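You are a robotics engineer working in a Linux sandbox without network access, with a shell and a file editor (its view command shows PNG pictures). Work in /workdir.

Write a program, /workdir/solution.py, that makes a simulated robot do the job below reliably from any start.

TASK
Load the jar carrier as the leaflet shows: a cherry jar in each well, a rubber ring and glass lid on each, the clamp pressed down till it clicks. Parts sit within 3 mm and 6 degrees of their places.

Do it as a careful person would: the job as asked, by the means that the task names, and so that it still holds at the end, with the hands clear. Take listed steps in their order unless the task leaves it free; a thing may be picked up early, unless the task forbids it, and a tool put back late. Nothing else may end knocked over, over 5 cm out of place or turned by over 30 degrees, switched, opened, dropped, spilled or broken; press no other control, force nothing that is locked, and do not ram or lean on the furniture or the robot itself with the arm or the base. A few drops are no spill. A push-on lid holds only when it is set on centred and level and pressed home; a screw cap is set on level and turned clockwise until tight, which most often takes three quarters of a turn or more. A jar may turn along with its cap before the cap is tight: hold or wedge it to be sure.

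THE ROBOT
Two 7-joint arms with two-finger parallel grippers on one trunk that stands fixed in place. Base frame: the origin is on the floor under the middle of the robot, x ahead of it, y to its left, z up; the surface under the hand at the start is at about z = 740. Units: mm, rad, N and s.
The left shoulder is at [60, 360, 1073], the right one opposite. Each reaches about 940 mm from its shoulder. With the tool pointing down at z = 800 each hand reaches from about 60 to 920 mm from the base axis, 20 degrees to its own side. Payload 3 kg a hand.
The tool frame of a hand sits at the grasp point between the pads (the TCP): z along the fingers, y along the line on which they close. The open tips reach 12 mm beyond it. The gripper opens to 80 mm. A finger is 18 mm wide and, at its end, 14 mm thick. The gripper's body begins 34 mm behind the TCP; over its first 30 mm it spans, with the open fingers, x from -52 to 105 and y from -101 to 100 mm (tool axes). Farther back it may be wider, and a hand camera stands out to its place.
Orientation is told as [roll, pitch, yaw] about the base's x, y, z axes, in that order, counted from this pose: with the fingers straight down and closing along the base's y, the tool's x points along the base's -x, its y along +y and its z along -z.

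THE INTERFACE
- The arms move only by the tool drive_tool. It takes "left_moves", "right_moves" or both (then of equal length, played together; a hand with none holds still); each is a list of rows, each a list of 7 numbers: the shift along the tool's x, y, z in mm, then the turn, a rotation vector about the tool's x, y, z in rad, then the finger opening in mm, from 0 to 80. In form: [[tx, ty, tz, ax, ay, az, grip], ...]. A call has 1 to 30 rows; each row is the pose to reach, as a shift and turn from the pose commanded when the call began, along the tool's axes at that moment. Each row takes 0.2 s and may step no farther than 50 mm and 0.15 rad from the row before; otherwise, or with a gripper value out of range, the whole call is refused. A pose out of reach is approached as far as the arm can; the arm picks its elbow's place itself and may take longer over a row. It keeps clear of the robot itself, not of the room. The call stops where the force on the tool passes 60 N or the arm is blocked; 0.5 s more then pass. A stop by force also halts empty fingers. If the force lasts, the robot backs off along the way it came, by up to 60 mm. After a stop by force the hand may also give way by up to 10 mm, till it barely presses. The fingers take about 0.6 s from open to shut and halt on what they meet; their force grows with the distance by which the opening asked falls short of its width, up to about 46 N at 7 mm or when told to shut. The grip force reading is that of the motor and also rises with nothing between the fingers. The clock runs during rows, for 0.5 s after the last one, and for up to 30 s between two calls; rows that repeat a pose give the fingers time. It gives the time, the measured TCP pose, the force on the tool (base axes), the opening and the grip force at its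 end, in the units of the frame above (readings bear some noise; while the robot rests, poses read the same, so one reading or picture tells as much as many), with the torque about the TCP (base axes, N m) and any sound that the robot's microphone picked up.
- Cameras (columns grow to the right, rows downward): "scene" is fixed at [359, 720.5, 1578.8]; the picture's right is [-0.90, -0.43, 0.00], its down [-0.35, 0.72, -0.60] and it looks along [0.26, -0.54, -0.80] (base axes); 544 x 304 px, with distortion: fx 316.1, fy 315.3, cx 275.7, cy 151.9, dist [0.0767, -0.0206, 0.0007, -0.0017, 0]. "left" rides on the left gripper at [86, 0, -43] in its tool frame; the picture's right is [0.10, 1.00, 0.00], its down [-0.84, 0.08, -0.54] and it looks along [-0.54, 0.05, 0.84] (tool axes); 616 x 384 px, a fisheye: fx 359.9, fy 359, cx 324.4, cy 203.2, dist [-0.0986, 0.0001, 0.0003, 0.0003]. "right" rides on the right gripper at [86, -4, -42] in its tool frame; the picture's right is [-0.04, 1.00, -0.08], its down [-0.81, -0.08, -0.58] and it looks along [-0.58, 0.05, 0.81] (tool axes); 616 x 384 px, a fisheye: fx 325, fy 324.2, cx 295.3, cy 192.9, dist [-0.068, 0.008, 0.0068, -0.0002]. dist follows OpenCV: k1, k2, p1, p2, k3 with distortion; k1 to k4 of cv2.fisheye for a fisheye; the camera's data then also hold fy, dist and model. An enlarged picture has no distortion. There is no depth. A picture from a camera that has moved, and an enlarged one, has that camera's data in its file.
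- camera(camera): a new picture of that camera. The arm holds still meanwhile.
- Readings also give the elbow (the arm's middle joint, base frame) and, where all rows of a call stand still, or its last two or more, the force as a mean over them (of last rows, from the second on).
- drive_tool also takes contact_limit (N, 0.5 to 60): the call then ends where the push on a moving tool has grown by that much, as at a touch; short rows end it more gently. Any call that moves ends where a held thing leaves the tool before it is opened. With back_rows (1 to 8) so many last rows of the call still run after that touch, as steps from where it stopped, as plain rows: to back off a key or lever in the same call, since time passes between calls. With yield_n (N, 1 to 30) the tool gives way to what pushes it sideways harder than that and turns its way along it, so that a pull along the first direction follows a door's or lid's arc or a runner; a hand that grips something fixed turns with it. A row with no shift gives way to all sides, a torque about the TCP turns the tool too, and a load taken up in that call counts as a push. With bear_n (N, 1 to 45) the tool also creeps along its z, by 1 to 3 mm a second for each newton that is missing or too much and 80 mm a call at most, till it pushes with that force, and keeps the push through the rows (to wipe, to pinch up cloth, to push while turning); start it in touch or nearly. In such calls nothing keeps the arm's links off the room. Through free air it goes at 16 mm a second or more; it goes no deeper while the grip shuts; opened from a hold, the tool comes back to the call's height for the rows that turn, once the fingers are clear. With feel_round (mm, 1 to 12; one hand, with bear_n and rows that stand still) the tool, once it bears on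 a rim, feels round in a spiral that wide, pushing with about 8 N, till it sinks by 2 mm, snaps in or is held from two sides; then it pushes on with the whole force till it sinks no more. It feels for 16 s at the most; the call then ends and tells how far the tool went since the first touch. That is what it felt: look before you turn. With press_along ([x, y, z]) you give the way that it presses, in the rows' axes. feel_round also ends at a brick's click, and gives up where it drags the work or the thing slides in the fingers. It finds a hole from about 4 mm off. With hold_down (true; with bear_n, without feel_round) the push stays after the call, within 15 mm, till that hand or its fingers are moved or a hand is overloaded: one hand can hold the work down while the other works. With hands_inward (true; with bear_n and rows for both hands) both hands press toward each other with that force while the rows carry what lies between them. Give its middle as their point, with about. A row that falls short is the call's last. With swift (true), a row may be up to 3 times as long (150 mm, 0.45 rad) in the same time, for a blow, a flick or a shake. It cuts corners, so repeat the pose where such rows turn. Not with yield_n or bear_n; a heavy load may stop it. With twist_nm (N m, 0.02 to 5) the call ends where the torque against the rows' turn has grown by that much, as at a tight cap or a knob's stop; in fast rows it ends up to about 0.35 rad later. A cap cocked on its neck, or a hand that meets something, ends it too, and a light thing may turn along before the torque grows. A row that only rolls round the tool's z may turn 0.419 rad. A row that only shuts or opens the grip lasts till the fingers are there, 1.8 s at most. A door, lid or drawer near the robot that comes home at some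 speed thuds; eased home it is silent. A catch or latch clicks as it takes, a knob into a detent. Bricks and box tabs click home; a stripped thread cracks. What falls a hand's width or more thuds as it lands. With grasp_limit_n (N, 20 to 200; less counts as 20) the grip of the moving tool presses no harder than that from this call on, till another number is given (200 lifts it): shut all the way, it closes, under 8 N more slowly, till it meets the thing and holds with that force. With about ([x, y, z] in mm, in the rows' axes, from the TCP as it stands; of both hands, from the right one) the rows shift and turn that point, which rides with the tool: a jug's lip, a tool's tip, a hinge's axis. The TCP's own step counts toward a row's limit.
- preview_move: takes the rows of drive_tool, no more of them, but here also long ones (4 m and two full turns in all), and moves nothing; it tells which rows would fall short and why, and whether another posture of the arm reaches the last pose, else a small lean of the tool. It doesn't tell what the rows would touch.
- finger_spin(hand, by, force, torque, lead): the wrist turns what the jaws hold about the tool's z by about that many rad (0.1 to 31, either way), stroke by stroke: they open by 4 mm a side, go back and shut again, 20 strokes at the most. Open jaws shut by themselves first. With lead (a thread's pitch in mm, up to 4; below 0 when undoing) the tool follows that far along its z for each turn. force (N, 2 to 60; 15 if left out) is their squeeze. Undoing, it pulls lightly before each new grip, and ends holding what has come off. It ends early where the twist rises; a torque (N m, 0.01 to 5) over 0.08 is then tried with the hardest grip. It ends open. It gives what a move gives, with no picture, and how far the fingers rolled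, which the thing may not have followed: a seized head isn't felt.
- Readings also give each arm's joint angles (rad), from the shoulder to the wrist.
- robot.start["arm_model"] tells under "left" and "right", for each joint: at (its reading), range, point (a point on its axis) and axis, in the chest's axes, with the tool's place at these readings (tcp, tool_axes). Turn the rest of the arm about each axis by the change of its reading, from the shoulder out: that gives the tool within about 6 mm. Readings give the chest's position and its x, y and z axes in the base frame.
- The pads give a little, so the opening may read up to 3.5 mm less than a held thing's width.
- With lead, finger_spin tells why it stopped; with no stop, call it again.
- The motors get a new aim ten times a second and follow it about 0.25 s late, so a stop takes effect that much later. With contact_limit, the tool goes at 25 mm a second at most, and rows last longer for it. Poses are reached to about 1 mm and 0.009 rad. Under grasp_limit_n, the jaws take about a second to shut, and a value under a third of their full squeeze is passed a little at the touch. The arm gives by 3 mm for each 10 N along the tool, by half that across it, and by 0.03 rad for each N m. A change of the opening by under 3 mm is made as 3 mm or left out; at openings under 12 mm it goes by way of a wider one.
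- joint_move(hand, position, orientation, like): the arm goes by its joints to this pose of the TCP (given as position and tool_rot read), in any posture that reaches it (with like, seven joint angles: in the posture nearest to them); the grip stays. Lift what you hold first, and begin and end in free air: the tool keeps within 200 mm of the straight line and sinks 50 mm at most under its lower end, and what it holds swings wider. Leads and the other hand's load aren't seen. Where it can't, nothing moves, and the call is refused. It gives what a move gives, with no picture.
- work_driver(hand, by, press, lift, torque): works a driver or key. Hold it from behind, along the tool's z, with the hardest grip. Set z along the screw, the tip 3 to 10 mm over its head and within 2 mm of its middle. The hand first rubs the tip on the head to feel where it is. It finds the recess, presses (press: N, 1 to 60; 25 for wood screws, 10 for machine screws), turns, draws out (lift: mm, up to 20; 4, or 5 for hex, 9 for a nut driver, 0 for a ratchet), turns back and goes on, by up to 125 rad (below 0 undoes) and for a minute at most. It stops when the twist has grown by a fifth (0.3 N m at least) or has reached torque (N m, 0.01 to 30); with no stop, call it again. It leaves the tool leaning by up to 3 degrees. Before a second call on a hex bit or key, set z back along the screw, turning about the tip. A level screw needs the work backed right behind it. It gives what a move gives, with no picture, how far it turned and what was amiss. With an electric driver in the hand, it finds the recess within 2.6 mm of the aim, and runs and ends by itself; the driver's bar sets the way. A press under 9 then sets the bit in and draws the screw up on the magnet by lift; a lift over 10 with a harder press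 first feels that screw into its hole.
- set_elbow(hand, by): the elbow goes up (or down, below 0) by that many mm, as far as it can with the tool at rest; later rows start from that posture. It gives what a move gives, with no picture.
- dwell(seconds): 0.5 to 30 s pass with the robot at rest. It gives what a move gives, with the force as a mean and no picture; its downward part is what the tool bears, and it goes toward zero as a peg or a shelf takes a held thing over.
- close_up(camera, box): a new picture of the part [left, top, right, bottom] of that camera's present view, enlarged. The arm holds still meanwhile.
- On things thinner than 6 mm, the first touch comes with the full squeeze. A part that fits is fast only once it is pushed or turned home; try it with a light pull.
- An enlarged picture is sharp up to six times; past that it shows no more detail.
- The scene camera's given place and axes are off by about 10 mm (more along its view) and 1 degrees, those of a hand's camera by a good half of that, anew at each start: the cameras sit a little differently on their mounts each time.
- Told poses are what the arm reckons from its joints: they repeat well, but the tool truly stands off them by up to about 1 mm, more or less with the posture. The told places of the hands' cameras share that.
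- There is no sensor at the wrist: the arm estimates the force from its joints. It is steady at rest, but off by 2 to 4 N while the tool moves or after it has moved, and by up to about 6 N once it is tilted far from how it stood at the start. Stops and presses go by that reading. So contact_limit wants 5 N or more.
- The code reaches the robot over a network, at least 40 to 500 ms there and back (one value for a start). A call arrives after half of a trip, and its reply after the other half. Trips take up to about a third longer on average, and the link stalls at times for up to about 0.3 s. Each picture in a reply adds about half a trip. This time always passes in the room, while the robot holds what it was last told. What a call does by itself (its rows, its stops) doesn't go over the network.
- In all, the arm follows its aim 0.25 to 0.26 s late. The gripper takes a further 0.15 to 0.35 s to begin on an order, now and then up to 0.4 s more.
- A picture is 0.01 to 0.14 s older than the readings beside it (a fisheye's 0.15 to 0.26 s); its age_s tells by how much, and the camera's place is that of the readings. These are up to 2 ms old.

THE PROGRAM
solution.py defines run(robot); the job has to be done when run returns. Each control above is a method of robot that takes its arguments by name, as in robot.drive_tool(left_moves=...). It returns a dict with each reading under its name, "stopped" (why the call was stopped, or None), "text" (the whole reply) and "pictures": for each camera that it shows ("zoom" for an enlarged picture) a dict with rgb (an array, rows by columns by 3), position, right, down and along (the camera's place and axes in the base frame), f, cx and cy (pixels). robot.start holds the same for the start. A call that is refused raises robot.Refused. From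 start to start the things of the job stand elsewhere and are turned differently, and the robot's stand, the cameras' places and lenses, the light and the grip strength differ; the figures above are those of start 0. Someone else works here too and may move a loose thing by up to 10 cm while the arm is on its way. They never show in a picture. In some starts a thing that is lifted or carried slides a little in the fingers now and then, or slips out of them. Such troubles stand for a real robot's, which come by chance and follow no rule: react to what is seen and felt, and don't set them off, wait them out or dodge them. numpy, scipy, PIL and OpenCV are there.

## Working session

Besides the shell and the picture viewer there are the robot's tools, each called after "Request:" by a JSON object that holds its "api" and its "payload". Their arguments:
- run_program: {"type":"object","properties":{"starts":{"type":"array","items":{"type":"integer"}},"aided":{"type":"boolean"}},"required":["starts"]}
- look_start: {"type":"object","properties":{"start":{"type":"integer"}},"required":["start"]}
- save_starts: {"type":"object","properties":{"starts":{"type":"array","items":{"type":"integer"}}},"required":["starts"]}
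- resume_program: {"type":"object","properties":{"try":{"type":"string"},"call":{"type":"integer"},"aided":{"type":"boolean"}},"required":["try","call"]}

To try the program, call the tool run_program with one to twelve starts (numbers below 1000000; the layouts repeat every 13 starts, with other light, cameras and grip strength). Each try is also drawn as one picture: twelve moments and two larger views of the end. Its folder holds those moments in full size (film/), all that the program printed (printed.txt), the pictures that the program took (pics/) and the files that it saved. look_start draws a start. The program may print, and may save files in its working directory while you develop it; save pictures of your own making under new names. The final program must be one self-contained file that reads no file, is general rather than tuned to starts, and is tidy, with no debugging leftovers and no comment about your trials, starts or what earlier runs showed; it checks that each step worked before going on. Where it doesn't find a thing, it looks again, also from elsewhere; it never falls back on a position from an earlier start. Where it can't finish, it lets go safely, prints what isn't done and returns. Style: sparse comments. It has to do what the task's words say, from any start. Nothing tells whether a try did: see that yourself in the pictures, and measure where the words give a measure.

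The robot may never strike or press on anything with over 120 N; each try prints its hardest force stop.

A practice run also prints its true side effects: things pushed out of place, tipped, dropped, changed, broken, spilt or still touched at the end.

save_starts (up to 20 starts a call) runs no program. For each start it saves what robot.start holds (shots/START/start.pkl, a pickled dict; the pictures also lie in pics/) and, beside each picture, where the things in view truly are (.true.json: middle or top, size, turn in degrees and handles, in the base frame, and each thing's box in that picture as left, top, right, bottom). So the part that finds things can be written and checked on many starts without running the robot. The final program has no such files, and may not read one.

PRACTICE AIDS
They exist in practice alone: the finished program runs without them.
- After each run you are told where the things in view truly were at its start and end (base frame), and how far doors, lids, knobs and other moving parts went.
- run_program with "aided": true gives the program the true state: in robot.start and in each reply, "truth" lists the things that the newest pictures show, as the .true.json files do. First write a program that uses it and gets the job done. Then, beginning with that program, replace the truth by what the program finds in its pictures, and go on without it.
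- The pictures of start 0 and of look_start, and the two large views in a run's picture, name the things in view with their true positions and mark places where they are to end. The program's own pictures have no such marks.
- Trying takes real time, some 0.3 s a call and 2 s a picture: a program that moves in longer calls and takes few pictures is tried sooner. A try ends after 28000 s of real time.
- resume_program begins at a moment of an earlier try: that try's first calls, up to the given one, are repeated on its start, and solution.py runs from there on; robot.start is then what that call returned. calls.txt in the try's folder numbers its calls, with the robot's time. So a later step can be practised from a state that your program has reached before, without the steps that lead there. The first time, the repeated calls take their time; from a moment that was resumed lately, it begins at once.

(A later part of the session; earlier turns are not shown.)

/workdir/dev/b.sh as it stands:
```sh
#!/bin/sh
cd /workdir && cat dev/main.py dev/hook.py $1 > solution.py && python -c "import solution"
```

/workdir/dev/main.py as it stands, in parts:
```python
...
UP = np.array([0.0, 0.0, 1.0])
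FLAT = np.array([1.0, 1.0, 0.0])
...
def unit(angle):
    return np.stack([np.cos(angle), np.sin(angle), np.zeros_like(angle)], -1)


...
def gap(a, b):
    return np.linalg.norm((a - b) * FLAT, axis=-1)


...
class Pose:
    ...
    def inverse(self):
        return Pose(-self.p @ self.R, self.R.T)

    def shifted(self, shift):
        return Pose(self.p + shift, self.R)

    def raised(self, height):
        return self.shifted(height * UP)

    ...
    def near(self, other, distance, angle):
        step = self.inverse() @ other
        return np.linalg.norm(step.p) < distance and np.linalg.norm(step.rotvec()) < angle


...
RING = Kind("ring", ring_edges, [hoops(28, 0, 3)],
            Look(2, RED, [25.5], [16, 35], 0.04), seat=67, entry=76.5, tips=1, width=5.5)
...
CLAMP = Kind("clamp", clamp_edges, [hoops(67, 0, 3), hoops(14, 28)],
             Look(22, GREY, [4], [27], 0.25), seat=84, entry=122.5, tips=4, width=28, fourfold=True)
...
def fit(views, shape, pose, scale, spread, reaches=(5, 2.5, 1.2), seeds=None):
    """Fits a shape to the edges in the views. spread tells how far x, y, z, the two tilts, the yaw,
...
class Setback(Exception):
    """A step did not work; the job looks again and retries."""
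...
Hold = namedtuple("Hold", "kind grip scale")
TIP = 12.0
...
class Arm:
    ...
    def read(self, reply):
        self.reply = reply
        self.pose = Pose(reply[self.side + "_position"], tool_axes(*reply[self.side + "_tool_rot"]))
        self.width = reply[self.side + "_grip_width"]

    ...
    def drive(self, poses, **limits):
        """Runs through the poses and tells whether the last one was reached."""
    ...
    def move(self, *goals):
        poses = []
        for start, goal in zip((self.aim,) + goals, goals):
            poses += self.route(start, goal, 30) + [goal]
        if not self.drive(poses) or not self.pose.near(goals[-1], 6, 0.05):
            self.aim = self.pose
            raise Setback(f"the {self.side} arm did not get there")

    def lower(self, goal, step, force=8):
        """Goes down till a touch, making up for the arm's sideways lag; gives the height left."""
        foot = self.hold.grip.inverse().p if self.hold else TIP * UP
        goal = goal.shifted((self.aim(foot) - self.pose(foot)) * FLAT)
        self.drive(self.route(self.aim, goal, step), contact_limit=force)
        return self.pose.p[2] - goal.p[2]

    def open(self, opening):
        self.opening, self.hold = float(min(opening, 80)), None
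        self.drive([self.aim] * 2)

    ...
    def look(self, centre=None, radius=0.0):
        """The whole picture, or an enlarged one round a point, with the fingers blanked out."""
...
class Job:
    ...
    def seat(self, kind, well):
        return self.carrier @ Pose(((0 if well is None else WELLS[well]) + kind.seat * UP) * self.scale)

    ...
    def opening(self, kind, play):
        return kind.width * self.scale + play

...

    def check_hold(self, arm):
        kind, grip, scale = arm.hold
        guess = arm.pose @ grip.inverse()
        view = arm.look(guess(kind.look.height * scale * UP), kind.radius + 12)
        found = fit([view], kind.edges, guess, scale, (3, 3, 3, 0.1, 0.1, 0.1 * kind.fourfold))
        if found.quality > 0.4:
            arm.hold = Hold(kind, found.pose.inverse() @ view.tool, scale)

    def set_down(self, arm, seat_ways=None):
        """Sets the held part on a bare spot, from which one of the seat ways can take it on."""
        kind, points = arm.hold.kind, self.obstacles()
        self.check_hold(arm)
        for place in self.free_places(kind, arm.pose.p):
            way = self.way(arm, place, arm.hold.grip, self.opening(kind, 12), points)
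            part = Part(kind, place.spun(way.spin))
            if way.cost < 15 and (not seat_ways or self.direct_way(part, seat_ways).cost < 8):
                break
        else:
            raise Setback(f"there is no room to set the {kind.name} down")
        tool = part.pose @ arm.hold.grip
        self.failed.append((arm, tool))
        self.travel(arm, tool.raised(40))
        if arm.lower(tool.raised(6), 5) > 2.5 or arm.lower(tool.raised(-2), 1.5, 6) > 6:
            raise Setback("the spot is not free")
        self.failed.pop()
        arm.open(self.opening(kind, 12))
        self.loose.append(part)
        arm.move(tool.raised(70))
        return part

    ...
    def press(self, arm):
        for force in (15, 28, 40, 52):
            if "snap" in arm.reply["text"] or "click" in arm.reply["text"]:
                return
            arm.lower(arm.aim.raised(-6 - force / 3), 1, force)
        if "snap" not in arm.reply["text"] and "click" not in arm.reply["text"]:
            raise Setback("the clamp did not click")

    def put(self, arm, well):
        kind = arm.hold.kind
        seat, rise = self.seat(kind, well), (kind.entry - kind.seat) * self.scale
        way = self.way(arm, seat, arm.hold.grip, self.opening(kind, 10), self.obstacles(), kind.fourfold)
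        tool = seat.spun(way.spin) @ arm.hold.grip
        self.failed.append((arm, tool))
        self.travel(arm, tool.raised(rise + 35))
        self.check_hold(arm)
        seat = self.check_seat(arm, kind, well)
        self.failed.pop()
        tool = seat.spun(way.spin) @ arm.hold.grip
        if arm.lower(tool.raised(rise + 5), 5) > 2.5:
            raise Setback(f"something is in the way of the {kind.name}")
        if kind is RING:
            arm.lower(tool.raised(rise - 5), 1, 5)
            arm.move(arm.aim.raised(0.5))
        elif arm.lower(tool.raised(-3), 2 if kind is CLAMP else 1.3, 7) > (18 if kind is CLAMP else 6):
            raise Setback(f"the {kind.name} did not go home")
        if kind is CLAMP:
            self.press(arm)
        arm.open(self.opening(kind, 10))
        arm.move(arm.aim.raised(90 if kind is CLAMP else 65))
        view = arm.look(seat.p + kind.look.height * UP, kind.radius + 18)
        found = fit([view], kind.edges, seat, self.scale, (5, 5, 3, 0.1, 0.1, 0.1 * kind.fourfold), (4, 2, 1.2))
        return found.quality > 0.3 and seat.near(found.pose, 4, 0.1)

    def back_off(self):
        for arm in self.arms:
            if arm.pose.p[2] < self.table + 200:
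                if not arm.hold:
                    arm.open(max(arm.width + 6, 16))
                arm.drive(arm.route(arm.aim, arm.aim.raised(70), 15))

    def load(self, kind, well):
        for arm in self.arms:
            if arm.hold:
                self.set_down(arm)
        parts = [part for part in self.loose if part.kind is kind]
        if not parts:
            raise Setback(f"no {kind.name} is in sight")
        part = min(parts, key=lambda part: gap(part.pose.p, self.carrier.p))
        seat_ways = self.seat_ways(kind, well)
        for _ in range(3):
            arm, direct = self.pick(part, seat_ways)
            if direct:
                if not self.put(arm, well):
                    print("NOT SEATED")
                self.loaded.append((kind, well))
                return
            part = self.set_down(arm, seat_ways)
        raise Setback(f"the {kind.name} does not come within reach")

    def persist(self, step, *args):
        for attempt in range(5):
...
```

View /workdir/pics/show.png

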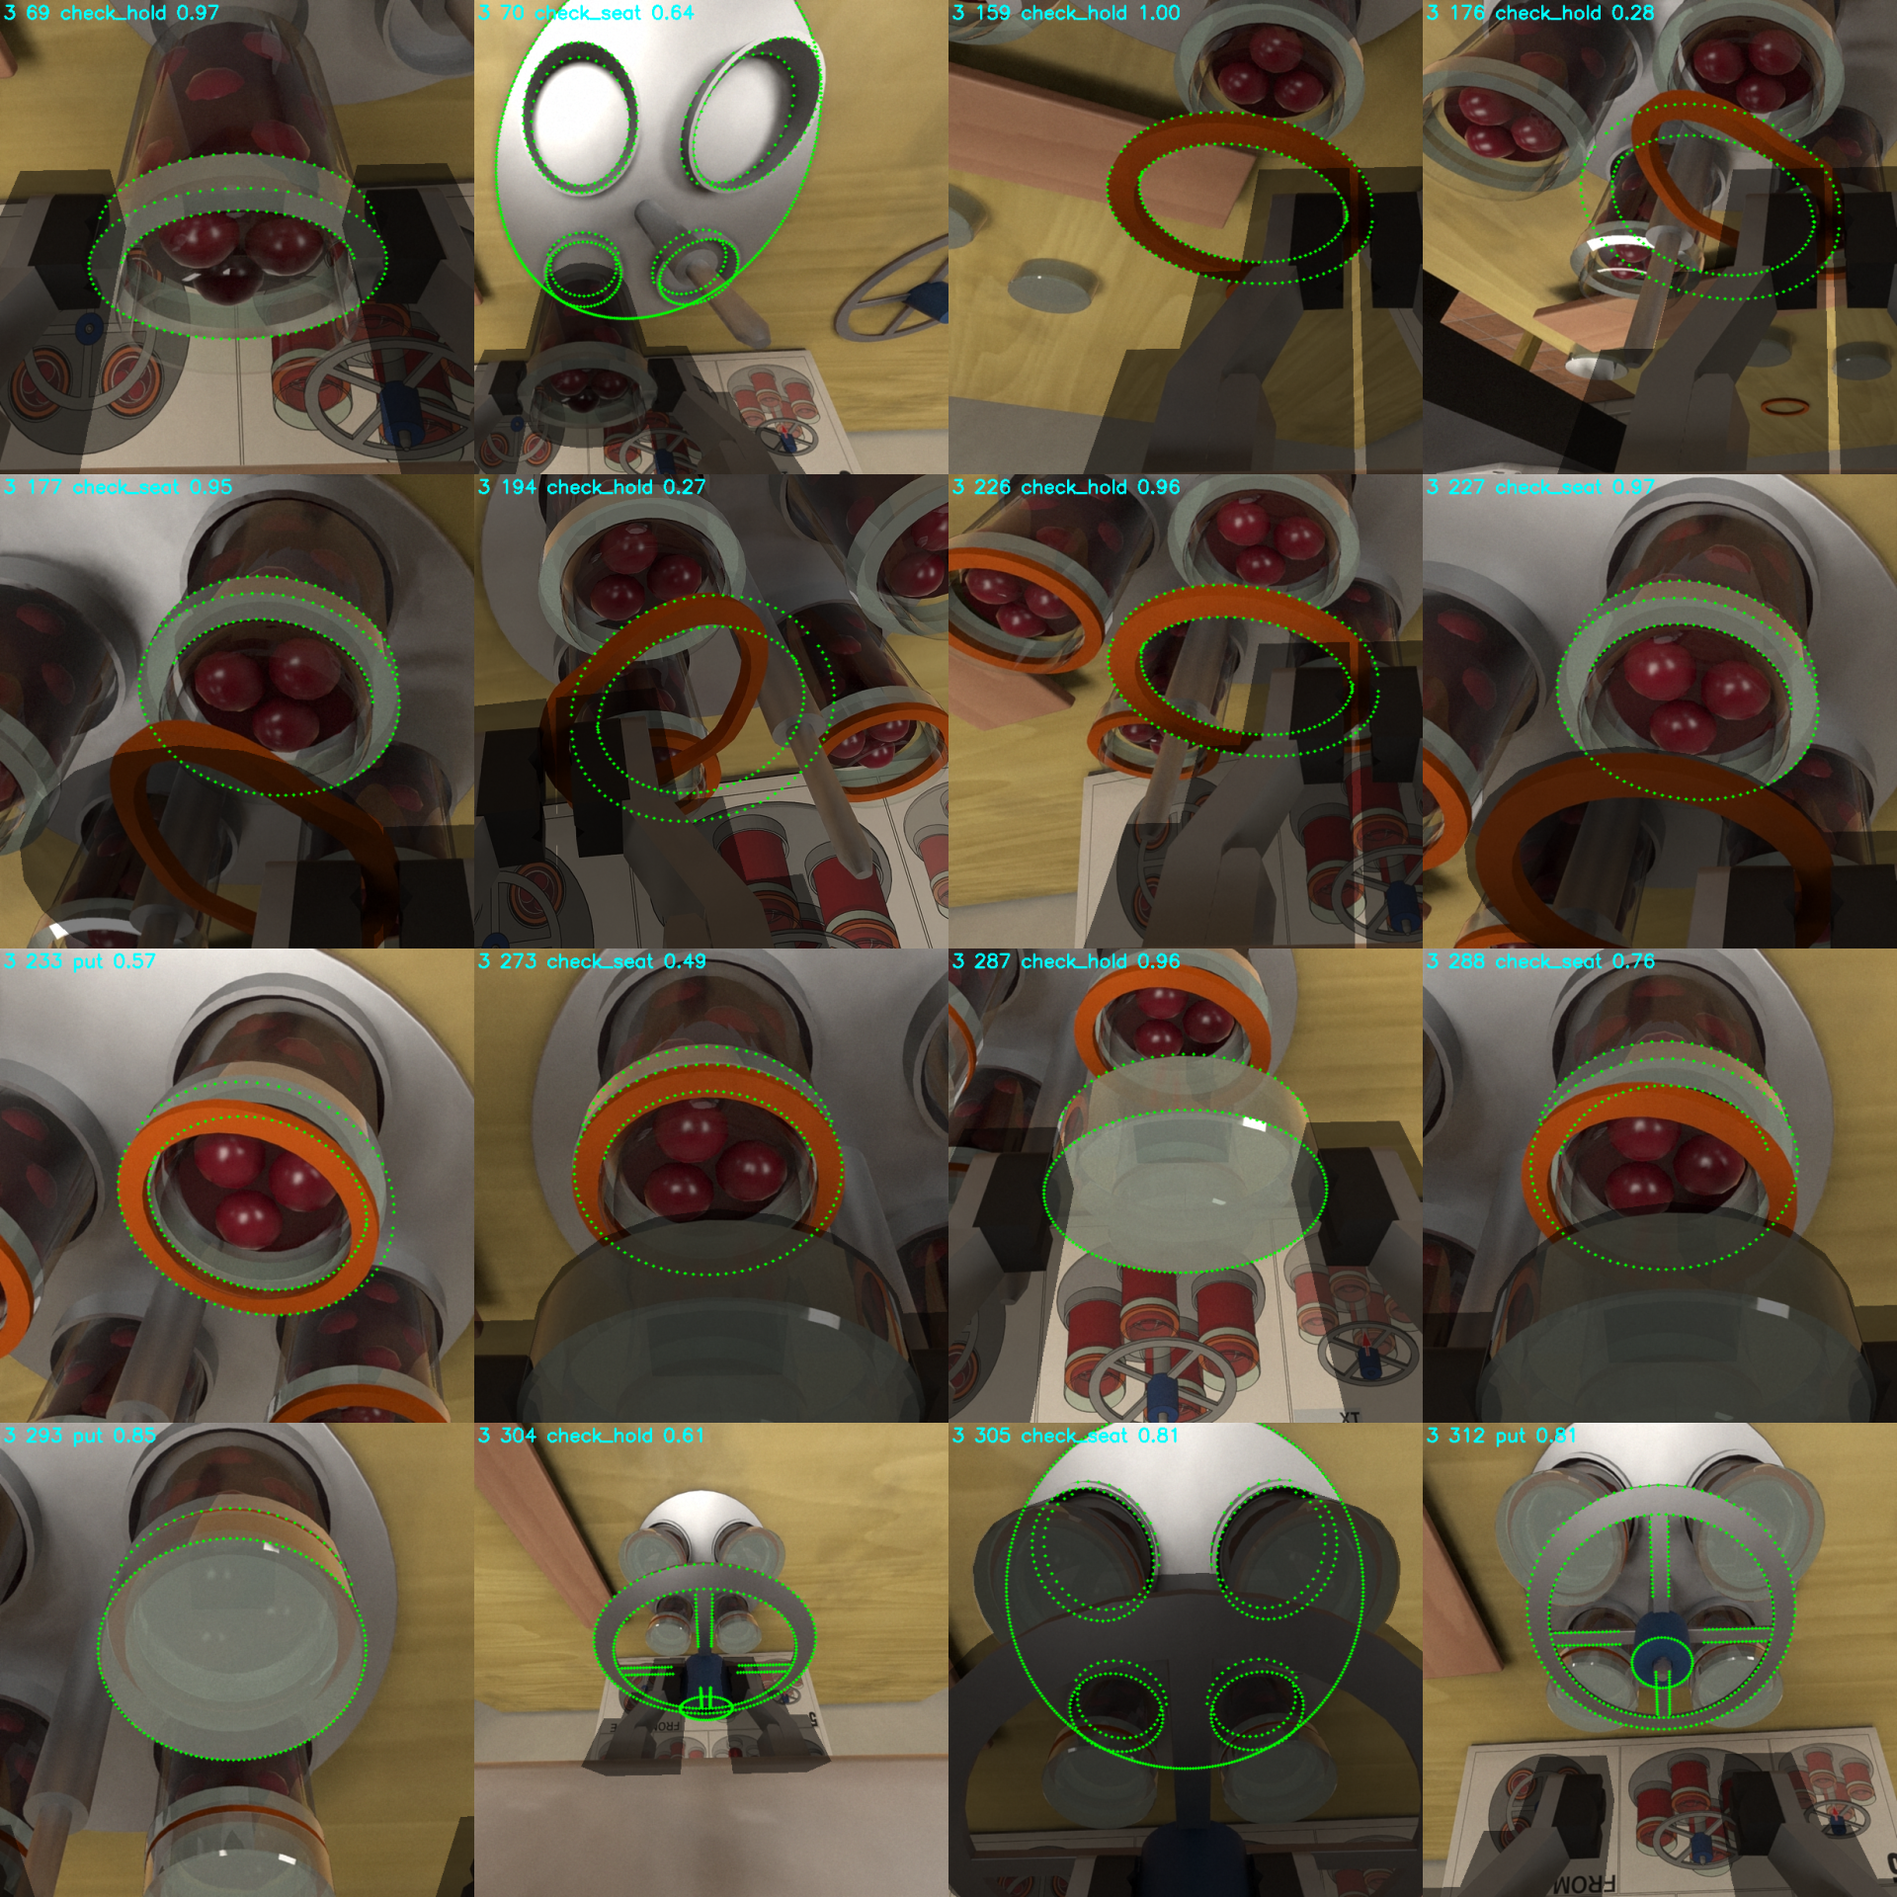

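```bash
cd /workdir/dev && python - <<'E'
s=open('main.py').read()
a=s.index("    def check_hold(self, arm):");b=s.index("    def set_down(")
s=s[:a]+'''    def check_hold(self, arm):
        """Measures how the part sits in the fingers; tells whether it could."""
        kind, grip, scale = arm.hold
        guess = arm.pose @ grip.inverse()
        view = arm.look(guess(kind.look.height * scale * UP), min(kind.radius + 12, 60))
        spread = (3, 3, 3 * (kind is not RING), 0.1, 0.1, 0.1 * kind.fourfold)
        found = fit([view], kind.edges, guess, scale, spread)
        if found.quality > 0.4:
            pose = Pose(found.pose.p, guess.R) if kind is RING else found.pose
            arm.hold = Hold(kind, pose.inverse() @ view.tool, scale)
        return found.quality > 0.4

'''+s[b:]
a=s.index("        if kind is RING:\n            arm.lower(tool.raised(rise - 5)");b=s.index("    def back_off(")
s=s[:a]+'''        if kind is RING:
            self.drop_ring(arm, tool.raised(rise), seat)
        elif arm.lower(tool.raised(-3), 2 if kind is CLAMP else 1.3, 7) > (18 if kind is CLAMP else 6):
            raise Setback(f"the {kind.name} did not go home")
        else:
            if kind is CLAMP:
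                self.press(arm)
            arm.open(self.opening(kind, 10))
        arm.move(arm.aim.raised(90 if kind is CLAMP else 65))
        for _ in range(3):
            found = self.check_seated(arm, kind, seat)
            if found.quality > 0.5 and seat.near(found.pose, 3.5, 0.08):
                return True
            if kind is RING:
                self.reseat_ring(arm, found.pose, seat)
        return False

    def check_seated(self, arm, kind, seat):
        view = arm.look(seat.p + kind.look.height * UP, kind.radius + 18)
        return fit([view], kind.edges, seat, self.scale, (5, 5, 3, 0.1, 0.1, 0.1 * kind.fourfold), (5, 2.5, 1.2))

    def drop_ring(self, arm, tool, seat):
        """The inner finger stops on the jar's rim, and after letting go wipes the ring off that rim."""
        outward = (tool.p - seat.p) * FLAT / gap(tool.p, seat.p)
        arm.lower(tool.raised(-5), 1, 5)
        arm.move(arm.aim.shifted(0.7 * UP + outward))
        arm.open(16)
        arm.move(arm.aim.shifted(3 * outward), arm.aim.shifted(6 * outward))

    def reseat_ring(self, arm, ring, seat):
        """Circles the shut fingertips inside the ring, just above the rim that it is caught on."""
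        middle = Pose(seat.p + ((RING.entry - RING.seat) * self.scale + TIP + 1) * UP, arm.aim.R)
        start = middle.shifted(np.clip(ring.p - seat.p, -15, 15) * FLAT / 2)
        arm.open(0)
        arm.move(start.raised(15))
        if arm.lower(start, 1.5, 5) < 1.5:
            circuit = [middle @ Pose(u * (10, 8, 0)) for u in unit(np.linspace(0, 2.5 * np.pi, 25))]
            arm.drive([middle] + circuit + [middle], contact_limit=8)
        arm.move(arm.aim.raised(65))

'''+s[b:]
open('main.py','w').write(s)
E
./b.sh
```

```text
(no output)
```

Request:
{"api": "run_program", "payload": {"starts": [0,1,2,4,5,6,7,8,9,10,11,12], "aided": true}}

```text
start 0: the program ran to its end; ended at 1033 s after 514 calls; force stops 0; side effects: none; picture: runs/012_start0/film.png
truly, at the start (base frame, mm): jar carrier middle [717.0, 199.0, 800.0], turned -82.0 degrees; cherry jar middle [516.0, 208.0, 775.0], turned -97.0 degrees; rubber ring middle [497.0, -17.0, 746.0], turned -39.0 degrees; glass lid middle [758.0, -131.0, 746.0], turned -152.0 degrees; cherry jar middle [557.0, 378.0, 775.0], turned 20.0 degrees; rubber ring middle [867.0, 145.0, 741.0], turned 7.0 degrees; glass lid middle [603.0, -104.0, 746.0], turned 91.0 degrees; cherry jar middle [663.0, 451.0, 775.0], turned -78.0 degrees; rubber ring middle [531.0, -204.0, 741.0], turned 127.0 degrees; glass lid middle [841.0, 70.0, 746.0], turned 96.0 degrees; cherry jar middle [630.0, 551.0, 775.0], turned -97.0 degrees; rubber ring middle [692.0, -260.0, 741.0], turned 86.0 degrees; glass lid middle [789.0, -250.0, 746.0], turned 124.0 degrees; lid clamp middle [902.0, 448.0, 753.0], turned 75.0 degrees; ring stand middle [665.0, 4.0, 751.0], turned -91.0 degrees
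truly, at the end (base frame, mm): jar carrier middle [719.0, 200.0, 800.0], turned -82.0 degrees; cherry jar middle [769.0, 164.0, 780.0], turned -89.0 degrees; rubber ring middle [757.0, 249.0, 807.0], turned -176.0 degrees; glass lid middle [681.0, 150.0, 815.0], turned -144.0 degrees; cherry jar middle [756.0, 249.0, 780.0], turned -92.0 degrees; rubber ring middle [769.0, 164.0, 807.0], turned 177.0 degrees; glass lid middle [757.0, 249.0, 815.0], turned 83.0 degrees; cherry jar middle [681.0, 151.0, 780.0], turned 35.0 degrees; rubber ring middle [681.0, 151.0, 807.0], turned 138.0 degrees; glass lid middle [769.0, 164.0, 815.0], turned 104.0 degrees; cherry jar middle [670.0, 237.0, 780.0], turned 168.0 degrees; rubber ring middle [670.0, 236.0, 807.0], turned 80.0 degrees; glass lid middle [669.0, 236.0, 815.0], turned 132.0 degrees; lid clamp middle [719.0, 200.0, 837.0], turned 98.0 degrees
] err [-0.4 -0.6  0.5] tilt 0.5/0
   lower 466 left -0.0 xy [-0.1  0.1] z 15.9 F [-1.9, 1.8, 2.5] 
   -> left True w 53.8 rot [0.  0.1 0.1]
[468 937s] put left 1
   fit 470 check_hold lid_edges q 0.97 moved [ 1.2  0.  -0.6] err [ 0.7  0.  -0.7] tilt 1.4/0
   fit 471 check_seat jar_edges q 0.50 moved [ 0.9 -0.1  0. ] err [ 0. -1.  0.] tilt 0.0/0
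   lower 473 left 1.8 xy [ 0.2 -0.1] z 84.7 F [-0.9, 1.6, 6.6] 
   fit 476 check_seated lid_edges q 0.93 moved [-1.2  0.2 -1. ] err [-0.2  0.2 -0.2] tilt 0.5/0
[476 950s] load clamp None
[476 950s] pick clamp[902. 448. 740.] 
   fit 479 inspect clamp q 0.99 moved [-0.3 -0.3  0. ] err [ 0.2 -0.8  0.6] tilt 0.0/0 dyaw -0.1
   fit 479 inspect clamp_edges q 0.99 moved [-0.1 -0.  -0.5] err [ 0.1 -0.8  0.2] tilt 0.0/0 dyaw -0.1
   lower 482 left 0.6 xy [ 0.1 -0.7] z 14.9 F [-3.9, 3.6, 5.1] 
   -> left False w 27.7 rot [  -0.1   28.4 -149.9]
[485 974s] set_down left 
   fit 486 check_hold clamp_edges q 0.74 moved [0.3 0.4 3.1] err [-0.1 -0.2  0.4] tilt 0.2/0 dyaw -44.7
   lower 489 left 1.8 xy [-0.2 -0.4] z 14.9 F [-2.3, 1.2, 1.2] stopped in row 6 (left hand): 
[491 984s] pick clamp[750. 495. 740.] 
   fit 494 inspect clamp q 0.95 moved [ 0.4 -0.1  0. ] err [ 0.4 -0.1  0.6] tilt 0.0/0 dyaw -0.1
   fit 494 inspect clamp_edges q 0.98 moved [-0.2 -0.1 -0.4] err [ 0.2 -0.1  0.2] tilt 0.1/0 dyaw -0.1
   fit 497 inspect clamp q 0.97 moved [-0.2 -0.6  0. ] err [ 0.2 -0.7  0.6] tilt 0.0/0 dyaw -0.1
   fit 497 inspect clamp_edges q 0.97 moved [-0.  -0.1 -0.3] err [ 0.2 -0.8  0.3] tilt 0.1/0 dyaw -0.1
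   lower 500 left 3.2 xy [0.7 0.6] z 15.1 F [0.5, 1.8, 2.7] stopped in row 3 (left hand): 
   -> left True w 27.7 rot [  -0.1   -0.1 -105.2]
[503 1009s] put left None
   fit 505 check_hold clamp_edges q 0.82 moved [ 0.3 -0.7 -0.3] err [-0.4 -0.7  0.3] tilt 0.4/0 dyaw 0.1
   fit 506 check_seat carrier_edges q 0.88 moved [0.6 0.3 0. ] err [-0.4 -0.2  0.5] tilt 0.0/0 dyaw 0.4
   lower 508 left 4.3 xy [ 0.1 -0.3] z 100.5 F [-1.3, 2.0, 1.4] stopped in row 24 (left hand):
[508 1021s] press left
   ! 509 stopped in row 9 (left hand): the force on the tool changed by as much as was asked; the commanded pose now lies on the row's line, as far along as the tool got ['heard: snap']
   lower 509 left 9.9 xy [ 0.1 -0.3] z 99.4 F [-1.0, 1.5, -0.4] stopped in row 9 (left hand): 
   fit 512 check_seated clamp_edges q 0.87 moved [ 0.2 -0.4  0. ] err [-0.2 -0.5 -0.4] tilt 0.2/0 dyaw -0.0
The carrier is loaded and the clamp has clicked.
cpu 36 real 1361

start 1: the program ran to its end; ended at 345 s after 186 calls; force stops 0; side effects: cherry ring1 is still touched; picture: runs/012_start1/film.png
truly, at the start (base frame, mm): jar carrier middle [513.0, 199.0, 804.0], turned -69.0 degrees; cherry jar middle [359.0, 371.0, 778.0], turned 95.0 degrees; rubber ring middle [362.0, -38.0, 742.0], turned -117.0 degrees; glass lid middle [349.0, 177.0, 748.0], turned -72.0 degrees; cherry jar middle [316.0, 470.0, 778.0], turned 139.0 degrees; rubber ring middle [442.0, -109.0, 742.0], turned 60.0 degrees; glass lid middle [561.0, -206.0, 748.0], turned 16.0 degrees; cherry jar middle [687.0, 276.0, 778.0], turned -162.0 degrees; rubber ring middle [751.0, -20.0, 742.0], turned -157.0 degrees; glass lid middle [730.0, -129.0, 748.0], turned -97.0 degrees; cherry jar middle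 [551.0, 407.0, 778.0], turned -86.0 degrees; rubber ring middle [911.0, -178.0, 742.0], turned -48.0 degrees; glass lid middle [527.0, -117.0, 748.0], turned 68.0 degrees; lid clamp middle [545.0, 551.0, 755.0], turned -88.0 degrees; leaflet middle [833.0, 324.0, 870.0], turned -81.0 degrees; ring stand middle [531.0, 13.0, 751.0], turned -80.0 degrees
truly, at the end (base frame, mm): jar carrier middle [513.0, 199.0, 804.0], turned -69.0 degrees; cherry jar middle [487.0, 140.0, 783.0], turned 115.0 degrees; rubber ring middle [573.0, 173.0, 812.0], turned -107.0 degrees; glass lid middle [349.0, 177.0, 748.0], turned -72.0 degrees; cherry jar middle [454.0, 226.0, 783.0], turned 85.0 degrees; rubber ring middle [489.0, 121.0, 990.0], turned 21.0 degrees; glass lid middle [561.0, -206.0, 748.0], turned 16.0 degrees; cherry jar middle [573.0, 173.0, 783.0], turned -142.0 degrees; rubber ring middle [751.0, -20.0, 742.0], turned -157.0 degrees; glass lid middle [730.0, -129.0, 748.0], turned -97.0 degrees; cherry jar middle [540.0, 259.0, 783.0], turned 175.0 degrees; rubber ring middle [911.0, -178.0, 742.0], turned -48.0 degrees; glass lid middle [527.0, -117.0, 748.0], turned 68.0 degrees; lid clamp middle [545.0, 551.0, 755.0], turned -88.0 degrees; ring stand middle [531.0, 13.0, 751.0], turned -80.0 degrees; leaflet middle [833.0, 324.0, 870.0], turned -81.0 degrees
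-0.6] tilt 2.1/2
   fit 161 check_seat jar_edges q 0.99 moved [ 0.6 -1.8  0. ] err [-1.4 -0.2  0.3] tilt 0.0/0
   lower 163 left 3.5 xy [0.  0.4] z 91.0 F [-0.1, 0.5, 1.9] 
   fit 168 check_seated ring_edges q 0.92 moved [0.3 1.  0.8] err [-1.  -0.2  0.9] tilt 0.2/0
[168 315s] load ring 0
[168 315s] pick ring[ 440. -110.  741.] 
   fit 171 inspect ring q 0.99 moved [0.9 1.  0. ] err [-1.1  0.   0.7] tilt 0.0/0
   fit 171 inspect ring_edges q 1.00 moved [ 0.1  0.  -0.2] err [-1.1  0.1  0.5] tilt 0.3/0
   lower 173 left 2.9 xy [0.1 0.6] z 12.0 F [0.1, 3.0, 3.4] 
   -> right True w 6.7 rot [ 0.1 -0.3 59.9]
[176 331s] put right 0
   fit 178 check_hold ring_edges q 1.00 moved [-0.8  1.3  0. ] err [-0.4 -0.6 -0. ] tilt 5.3/5
   fit 179 check_seat jar_edges q 0.98 moved [0.6 0.2 0. ] err [-1.2 -0.9  0.3] tilt 0.0/0
Trying again: something is in the way of the ring
   ! 182 None ['right hand out of reach, approached as far as the arm can: row 6 (row 6: the arm would meet the other arm; short by 15.0 mm and 0.052 rad)']
Trying again: the right arm did not get there
   ! 183 None ['right hand out of reach, approached as far as the arm can: row 1 (row 1: the arm would meet the other arm; short by 28.0 mm and 0.052 rad)']
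Trying again: the right arm did not get there
   ! 184 None ['right hand out of reach, approached as far as the arm can: row 1 (row 1: the arm would meet the other arm; short by 25.0 mm and 0.017 rad)']
Trying again: the right arm did not get there
   ! 185 None ['right hand out of reach, approached as far as the arm can: row 1 (row 1: the arm would meet the other arm; short by 27.0 mm and 0.087 rad)']
Trying again: the right arm did not get there
Not finished: too many setbacks
   ! 186 None ['right hand out of reach, approached as far as the arm can: row 1 (row 1: the arm would meet the other arm; short by 29.0 mm and 0.017 rad)']
Traceback (most recent call last):
  File "solution.py", line 1014, in run
    try: _run(_Robot(robot))
         ~~~~^^^^^^^^^^^^^^^
  File "solution.py", line 940, in run
    job.cross(arm, arm.rest)
    ~~~~~~~~~^^^^^^^^^^^^^^^
  File "solution.py", line 662, in cross
    arm.move(*(end for end, pose in zip(ends, (arm.aim, goal)) if end.p[2] > pose.p[2]), goal)
    ~~~~~~~~^^^^^^^^^^^^^^^^^^^^^^^^^^^^^^^^^^^^^^^^^^^^^^^^^^^^^^^^^^^^^^^^^^^^^^^^^^^^^^^^^^
  File "solution.py", line 451, in move
    raise Setback(f"the {self.side} arm did not get there")
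<run_path>.Setback: the right arm did not get there
cpu 16 real 403

start 2: the program ran to its end; ended at 665 s after 339 calls; force stops 0; side effects: none; picture: runs/012_start2/film.png
truly, at the start (base frame, mm): jar carrier middle [575.0, 301.0, 794.0], turned -87.0 degrees; cherry jar middle [339.0, 418.0, 768.0], turned -157.0 degrees; rubber ring middle [543.0, -166.0, 735.0], turned 180.0 degrees; glass lid middle [405.0, 193.0, 740.0], turned -90.0 degrees; cherry jar middle [368.0, 628.0, 768.0], turned -18.0 degrees; rubber ring middle [735.0, -123.0, 735.0], turned -13.0 degrees; glass lid middle [507.0, -104.0, 740.0], turned -170.0 degrees; cherry jar middle [421.0, 474.0, 768.0], turned -52.0 degrees; rubber ring middle [636.0, -184.0, 735.0], turned -131.0 degrees; glass lid middle [660.0, 19.0, 740.0], turned 64.0 degrees; cherry jar middle [364.0, 320.0, 768.0], turned 96.0 degrees; rubber ring middle [860.0, -30.0, 735.0], turned -24.0 degrees; glass lid middle [501.0, -15.0, 740.0], turned 19.0 degrees; lid clamp middle [558.0, 540.0, 747.0], turned -78.0 degrees; ring stand middle [527.0, 103.0, 744.0], turned -71.0 degrees; leaflet middle [862.0, 306.0, 856.0], turned -85.0 degrees
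truly, at the end (base frame, mm): jar carrier middle [575.0, 304.0, 794.0], turned -88.0 degrees; cherry jar middle [532.0, 260.0, 773.0], turned -35.0 degrees; rubber ring middle [532.0, 260.0, 801.0], turned -175.0 degrees; glass lid middle [620.0, 263.0, 809.0], turned -132.0 degrees; cherry jar middle [529.0, 347.0, 773.0], turned -106.0 degrees; rubber ring middle [616.0, 349.0, 801.0], turned 3.0 degrees; glass lid middle [529.0, 347.0, 809.0], turned 163.0 degrees; cherry jar middle [616.0, 349.0, 773.0], turned -154.0 degrees; rubber ring middle [529.0, 347.0, 801.0], turned -129.0 degrees; glass lid middle [616.0, 349.0, 809.0], turned 37.0 degrees; cherry jar middle [620.0, 263.0, 773.0], turned 99.0 degrees; rubber ring middle [620.0, 263.0, 801.0], turned -148.0 degrees; glass lid middle [532.0, 259.0, 809.0], turned -38.0 degrees; lid clamp middle [575.0, 304.0, 831.0], turned -87.0 degrees
ut right 2
   fit 295 check_hold lid_edges q 0.89 moved [ 2.1  0.4 -0.9] err [ 1.1  0.9 -0.5] tilt 1.1/0
   fit 296 check_seat jar_edges q 0.67 moved [-1.1  1.7  0. ] err [-0.6  0.8  1. ] tilt 0.0/0
   lower 298 left 2.3 xy [ 0.9 -0. ] z 85.6 F [-0.6, -0.3, 5.0] 
   fit 301 check_seated lid_edges q 0.94 moved [-0.7  0.3 -0.7] err [-0.4  1.1  0.2] tilt 0.6/0
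[301 582s] load lid 1
[301 582s] pick lid[ 508. -105.  734.] 
   fit 305 inspect lid q 0.93 moved [-0.3  2.1  0. ] err [0.2 1.1 0.6] tilt 0.0/0
   fit 305 inspect lid_edges q 0.93 moved [ 0. -0.  0.] err [0.2 1.1 0.6] tilt 0.3/0
   lower 307 left 0.8 xy [-0.2 -0. ] z 16.7 F [-0.5, -0.7, 2.2] 
   -> left True w 53.8 rot [ -0.4   0.1 -60.1]
[309 603s] put left 1
   fit 311 check_hold lid_edges q 0.80 moved [ 0.3 -1.7 -2.1] err [-0.  -0.8 -0.2] tilt 1.5/0
   fit 312 check_seat jar_edges q 0.63 moved [0.6 2.8 0. ] err [-0.3  0.2  1. ] tilt 0.0/0
   lower 314 left 2.9 xy [ 0.2 -0.4] z 87.1 F [-0.6, -0.9, 3.0] stopped in row 12 (left hand):
   fit 317 check_seated lid_edges q 0.88 moved [-0.5  0.1 -1.1] err [-0.8 -0.5 -0.2] tilt 0.9/0
[317 616s] load clamp None
[317 616s] pick clamp[558. 542. 734.] 
   fit 320 inspect clamp q 0.94 moved [ 0.8 -2.7  0. ] err [ 0.3 -0.2  0.5] tilt 0.0/0 dyaw 0.1
   fit 320 inspect clamp_edges q 0.96 moved [ 0.  -0.2 -0.3] err [ 0.3 -0.4  0.2] tilt 0.3/0 dyaw 0.0
   lower 323 left 2.6 xy [ 0.1 -0.2] z 14.5 F [-0.2, -1.2, 0.8] stopped in row 3 (left hand): 
   -> left True w 27.6 rot [ -0.1   0.2 -78.1]
[326 636s] put left None
   fit 328 check_hold clamp_edges q 0.78 moved [ 0.2 -0.2  0.7] err [0.3 0.3 1.1] tilt 0.4/0 dyaw 0.4
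   fit 329 check_seat carrier_edges q 0.80 moved [0.2 1.7 0. ] err [-0.4  0.2  0.5] tilt 0.0/0 dyaw 0.6
   lower 331 left 4.9 xy [0.3 0.6] z 100.4 F [-1.8, -0.7, 0.0] stopped in row 24 (left hand):
[331 647s] press left
   lower 332 left 10.9 xy [ 0.3 -0.1] z 100.3 F [-1.2, -1.0, 0.9] stopped in row 9 (left hand): 
   lower 333 left 15.2 xy [ 0.1 -0.2] z 100.2 F [-0.3, -2.1, 0.7] stopped in row 15 (left hand):
   ! 334 stopped in row 20 (left hand): the force on the tool changed by as much as was asked; the commanded pose now lies on the row's line, as far along as the tool got ['heard: snap']
   lower 334 left 18.3 xy [0.3 0.3] z 99.2 F [1.5, -0.5, -0.4] stopped in row 20 (left hand):
   fit 337 check_seated clamp_edges q 0.82 moved [-0.2  0.9  0.1] err [-0.5  1.1 -0.3] tilt 0.4/0 dyaw -0.3
The carrier is loaded and the clamp has clicked.
cpu 16 real 935

start 4: the program ran to its end; ended at 288 s after 142 calls; force stops 0; side effects: none; picture: runs/012_start4/film.png
truly, at the start (base frame, mm): jar carrier middle [516.0, 239.0, 803.0], turned -83.0 degrees; cherry jar middle [322.0, 365.0, 778.0], turned 159.0 degrees; rubber ring middle [548.0, -60.0, 743.0], turned -13.0 degrees; glass lid middle [389.0, 111.0, 749.0], turned 60.0 degrees; cherry jar middle [388.0, 441.0, 778.0], turned 7.0 degrees; rubber ring middle [860.0, -23.0, 743.0], turned 64.0 degrees; glass lid middle [544.0, -166.0, 749.0], turned -144.0 degrees; cherry jar middle [322.0, 577.0, 778.0], turned -4.0 degrees; rubber ring middle [669.0, -104.0, 743.0], turned 138.0 degrees; glass lid middle [454.0, -42.0, 749.0], turned 157.0 degrees; cherry jar middle [657.0, 438.0, 778.0], turned -21.0 degrees; rubber ring middle [330.0, 220.0, 743.0], turned 68.0 degrees; glass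 lid middle [715.0, 82.0, 749.0], turned -162.0 degrees; lid clamp middle [481.0, 581.0, 756.0], turned 172.0 degrees; ring stand middle [519.0, 53.0, 752.0], turned 101.0 degrees; leaflet middle [870.0, 302.0, 865.0], turned -76.0 degrees
truly, at the end (base frame, mm): jar carrier middle [516.0, 239.0, 803.0], turned -83.0 degrees; cherry jar middle [322.0, 365.0, 778.0], turned 159.0 degrees; rubber ring middle [548.0, -60.0, 743.0], turned -13.0 degrees; glass lid middle [389.0, 111.0, 749.0], turned 60.0 degrees; cherry jar middle [388.0, 441.0, 778.0], turned 7.0 degrees; rubber ring middle [860.0, -23.0, 743.0], turned 64.0 degrees; glass lid middle [544.0, -166.0, 749.0], turned -144.0 degrees; cherry jar middle [322.0, 577.0, 778.0], turned -4.0 degrees; rubber ring middle [669.0, -104.0, 743.0], turned 138.0 degrees; glass lid middle [454.0, -42.0, 749.0], turned 157.0 degrees; cherry jar middle [657.0, 438.0, 778.0], turned -21.0 degrees; rubber ring middle [330.0, 220.0, 743.0], turned 68.0 degrees; glass lid middle [715.0, 82.0, 749.0], turned -162.0 degrees; lid clamp middle [481.0, 581.0, 756.0], turned 172.0 degrees
120s] take_stock 
   stock jar(662,437)/5 jar(320,577)/2 jar(320,365)/2 jar(387,440)/1 clamp(477,575)/6 ring(547,-60)/0 ring(670,-105)/1 ring(330,220)/0 ring(860,-22)/0 lid(452,-42)/1 lid(542,-165)/1 lid(712,80)/3 lid(390,110)/1 carrier(512,237)/3 table 742.5 scale 1.007 (742.0, 1.005)
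   fit 60 check_carrier carrier q 0.73 moved [3.4 2.4 0. ] err [-0.1  0.9  1.4] tilt 0.0/0 dyaw 0.5
[60 133s] load jar 3
[60 133s] pick jar[320. 365. 742.] 
Trying again: no hand can get at the jar
[78 164s] take_stock 
   stock jar(660,437)/3 jar(320,360)/5 jar(387,437)/3 jar(322,577)/0 clamp(482,585)/4 ring(667,-105)/1 ring(860,-25)/2 ring(547,-62)/2 ring(330,217)/2 lid(712,80)/3 lid(542,-167)/2 lid(387,110)/1 lid(452,-42)/1 carrier(510,237)/6 table 742.5 scale 1.007 (742.0, 1.005)
   fit 80 check_carrier carrier q 0.69 moved [5.7 2.7 0. ] err [-0.3  1.2  1.4] tilt 0.0/0 dyaw 0.5
[80 171s] load jar 3
[80 171s] pick jar[320. 360. 742.] 
Trying again: no hand can get at the jar
[98 201s] take_stock 
   stock jar(657,440)/2 jar(387,437)/3 jar(322,362)/2 jar(330,575)/8 clamp(480,582)/1 ring(330,220)/0 ring(860,-22)/0 ring(547,-60)/0 ring(667,-105)/1 lid(712,82)/2 lid(390,112)/1 lid(452,-40)/2 lid(542,-165)/1 carrier(515,240)/1 table 742.5 scale 1.007 (742.0, 1.005)
   fit 100 check_carrier carrier q 0.68 moved [0.8 0.7 0. ] err [-0.2  1.7  1.4] tilt 0.0/0 dyaw 0.5
[100 208s] load jar 3
[100 208s] pick jar[322. 362. 742.] 
Trying again: no hand can get at the jar
[118 238s] take_stock 
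   stock jar(662,437)/5 jar(320,577)/2 jar(320,365)/2 jar(387,440)/1 clamp(477,577)/4 ring(547,-60)/0 ring(667,-105)/1 ring(330,220)/0 ring(860,-22)/0 lid(542,-165)/1 lid(455,-42)/1 lid(712,82)/2 lid(390,110)/1 carrier(515,237)/1 table 742.5 scale 1.007 (742.0, 1.005)
   fit 121 check_carrier carrier q 0.50 moved [0.6 0.6 0. ] err [-0.4 -0.9  1.4] tilt 0.0/0 dyaw 0.2
[121 248s] load jar 3
[121 248s] pick jar[320. 365. 742.] 
Trying again: no hand can get at the jar
[138 274s] take_stock 
   stock jar(660,437)/3 jar(320,360)/5 jar(387,437)/3 jar(322,577)/0 clamp(480,582)/1 ring(667,-105)/1 ring(857,-25)/3 ring(547,-62)/2 ring(330,220)/0 lid(712,80)/3 lid(542,-167)/2 lid(390,110)/1 lid(452,-42)/1 carrier(510,237)/6 table 742.5 scale 1.007 (742.0, 1.005)
   fit 140 check_carrier carrier q 0.67 moved [5.7 2.3 0. ] err [-0.3  0.8  1.4] tilt 0.0/0 dyaw 0.5
[140 282s] load jar 3
[140 282s] pick jar[320. 360. 742.] 
Trying again: no hand can get at the jar
Not finished: too many setbacks
cpu 26 real 298

start 5: the program ran to its end; ended at 489 s after 250 calls; force stops 0; side effects: none; picture: runs/012_start5/film.png
truly, at the start (base frame, mm): jar carrier middle [582.0, 362.0, 810.0], turned -99.0 degrees; cherry jar middle [408.0, 399.0, 783.0], turned -3.0 degrees; rubber ring middle [347.0, 42.0, 746.0], turned 42.0 degrees; glass lid middle [391.0, 252.0, 752.0], turned 117.0 degrees; cherry jar middle [295.0, 561.0, 783.0], turned 158.0 degrees; rubber ring middle [480.0, -204.0, 746.0], turned -49.0 degrees; glass lid middle [462.0, -78.0, 752.0], turned -90.0 degrees; cherry jar middle [424.0, 510.0, 783.0], turned -33.0 degrees; rubber ring middle [577.0, 24.0, 746.0], turned 66.0 degrees; glass lid middle [554.0, -102.0, 752.0], turned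 -45.0 degrees; cherry jar middle [363.0, 661.0, 783.0], turned -67.0 degrees; rubber ring middle [764.0, 124.0, 746.0], turned 102.0 degrees; glass lid middle [688.0, 23.0, 752.0], turned 98.0 degrees; lid clamp middle [534.0, 697.0, 760.0], turned 89.0 degrees; ring stand middle [534.0, 166.0, 757.0], turned -72.0 degrees
truly, at the end (base frame, mm): jar carrier middle [582.0, 362.0, 810.0], turned -99.0 degrees; cherry jar middle [635.0, 400.0, 788.0], turned -17.0 degrees; rubber ring middle [347.0, 42.0, 746.0], turned 42.0 degrees; glass lid middle [391.0, 252.0, 752.0], turned 117.0 degrees; cherry jar middle [543.0, 415.0, 788.0], turned -136.0 degrees; rubber ring middle [480.0, -204.0, 746.0], turned -49.0 degrees; glass lid middle [462.0, -78.0, 752.0], turned -90.0 degrees; cherry jar middle [620.0, 309.0, 788.0], turned -127.0 degrees; rubber ring middle [577.0, 24.0, 746.0], turned 66.0 degrees; glass lid middle [554.0, -102.0, 752.0], turned -45.0 degrees; cherry jar middle [802.0, 170.0, 774.0], turned -106.0 degrees; rubber ring middle [759.0, 105.0, 747.0], turned 98.0 degrees; glass lid middle [688.0, 23.0, 752.0], turned 98.0 degrees; lid clamp middle [534.0, 697.0, 760.0], turned 89.0 degrees
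.1] z 61.5 F [-0.7, 0.5, 0.8] 
   -> left True w 58.6 rot [  0.   0. -30.]
[157 325s] put left 2
   fit 159 check_hold jar_edges q 0.58 moved [16.  -3.3 -2.2] err [10.  -0.7  3.9] tilt 10.0/0
   fit 160 check_seat carrier_edges q 0.91 moved [ 0. -1.  0.] err [-1.  -1.3  0.4] tilt 0.0/0 dyaw -0.0
   lower 162 left 18.4 xy [ 0.5 -0.1] z 85.2 F [0.1, 0.3, -2.3] stopped in row 6 (left hand): 
Trying again: the jar did not go home
[181 363s] take_stock 
   stock clamp(535,697)/1 ring(345,42)/2 ring(477,-205)/2 ring(575,22)/2 ring(762,125)/1 lid(385,252)/6 lid(550,-100)/4 lid(460,-77)/2 lid(685,22)/3 carrier(580,360)/1 table 745.0 scale 1.062 (745.0, 1.065)
   fit 183 check_carrier carrier q 0.83 moved [-0.1  0.8  0. ] err [-1.2 -0.5  0.4] tilt 0.0/0 dyaw 0.2
[183 370s] load jar 2
[183 370s] set_down left
   fit 184 check_hold jar_edges q 0.51 moved [ 6.6  3.4 -3.8] err [ 9.3 -8.3  1. ] tilt 6.8/0
   lower 187 left 9.1 xy [0.7 0.3] z 74.7 F [-0.6, -1.1, -1.5] stopped in row 3 (left hand): 
Trying again: the spot is not free
[206 406s] take_stock 
   stock clamp(532,697)/1 ring(575,22)/2 ring(345,40)/2 ring(477,-205)/2 ring(762,125)/1 lid(550,-102)/4 lid(387,250)/4 lid(685,22)/3 lid(457,-80)/4 carrier(580,361)/1 table 745.0 scale 1.062 (745.0, 1.065)
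   fit 208 check_carrier carrier q 0.89 moved [ 0.  -0.4  0. ] err [-1.1 -0.9  0.4] tilt 0.0/0 dyaw 0.1
[208 412s] load jar 2
[208 412s] set_down left
   fit 209 check_hold jar_edges q 0.58 moved [-1.1 -1.3  0. ] err [ 8.3 -3.7  8.6] tilt 8.1/3
   lower 211 left 3.6 xy [-0.2 -1.1] z 77.4 F [-0.1, 0.5, -1.6] stopped in row 7 (left hand): 
Trying again: the spot is not free
   ! 225 stopped in row 7 (left hand): the held thing left the tool; the commanded pose is now the measured one ['heard: thud']
Trying again: the jar is not in the fingers
[243 472s] take_stock 
   stock jar(750,207)/64 clamp(532,697)/1 ring(345,42)/2 ring(477,-205)/2 ring(575,22)/2 ring(757,105)/1 lid(385,252)/6 lid(550,-100)/4 lid(460,-77)/2 lid(685,22)/3 carrier(580,361)/1 table 745.0 scale 1.062 (745.0, 1.065)
   fit 245 check_carrier carrier q 0.82 moved [-0.2  0.8  0. ] err [-1.4 -0.1  0.4] tilt 0.0/0 dyaw 0.1
[245 478s] load jar 2
[245 478s] pick jar[750. 208. 745.] 
   fit 248 inspect jar q 0.30 moved [  5.1 -26.7   0. ] err [-46.9  10.8   9. ] tilt 0.0/88
   fit 248 inspect jar_edges q 0.38 moved [ 15.6  -0.6 -19.7] err [-32.8   8.4 -10.8] tilt 3.6/88
Trying again: the jar is not where it was
Not finished: too many setbacks
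cpu 27 real 565

start 6: the program ran to its end; ended at 300 s after 162 calls; force stops 0; side effects: none; picture: runs/012_start6/film.png
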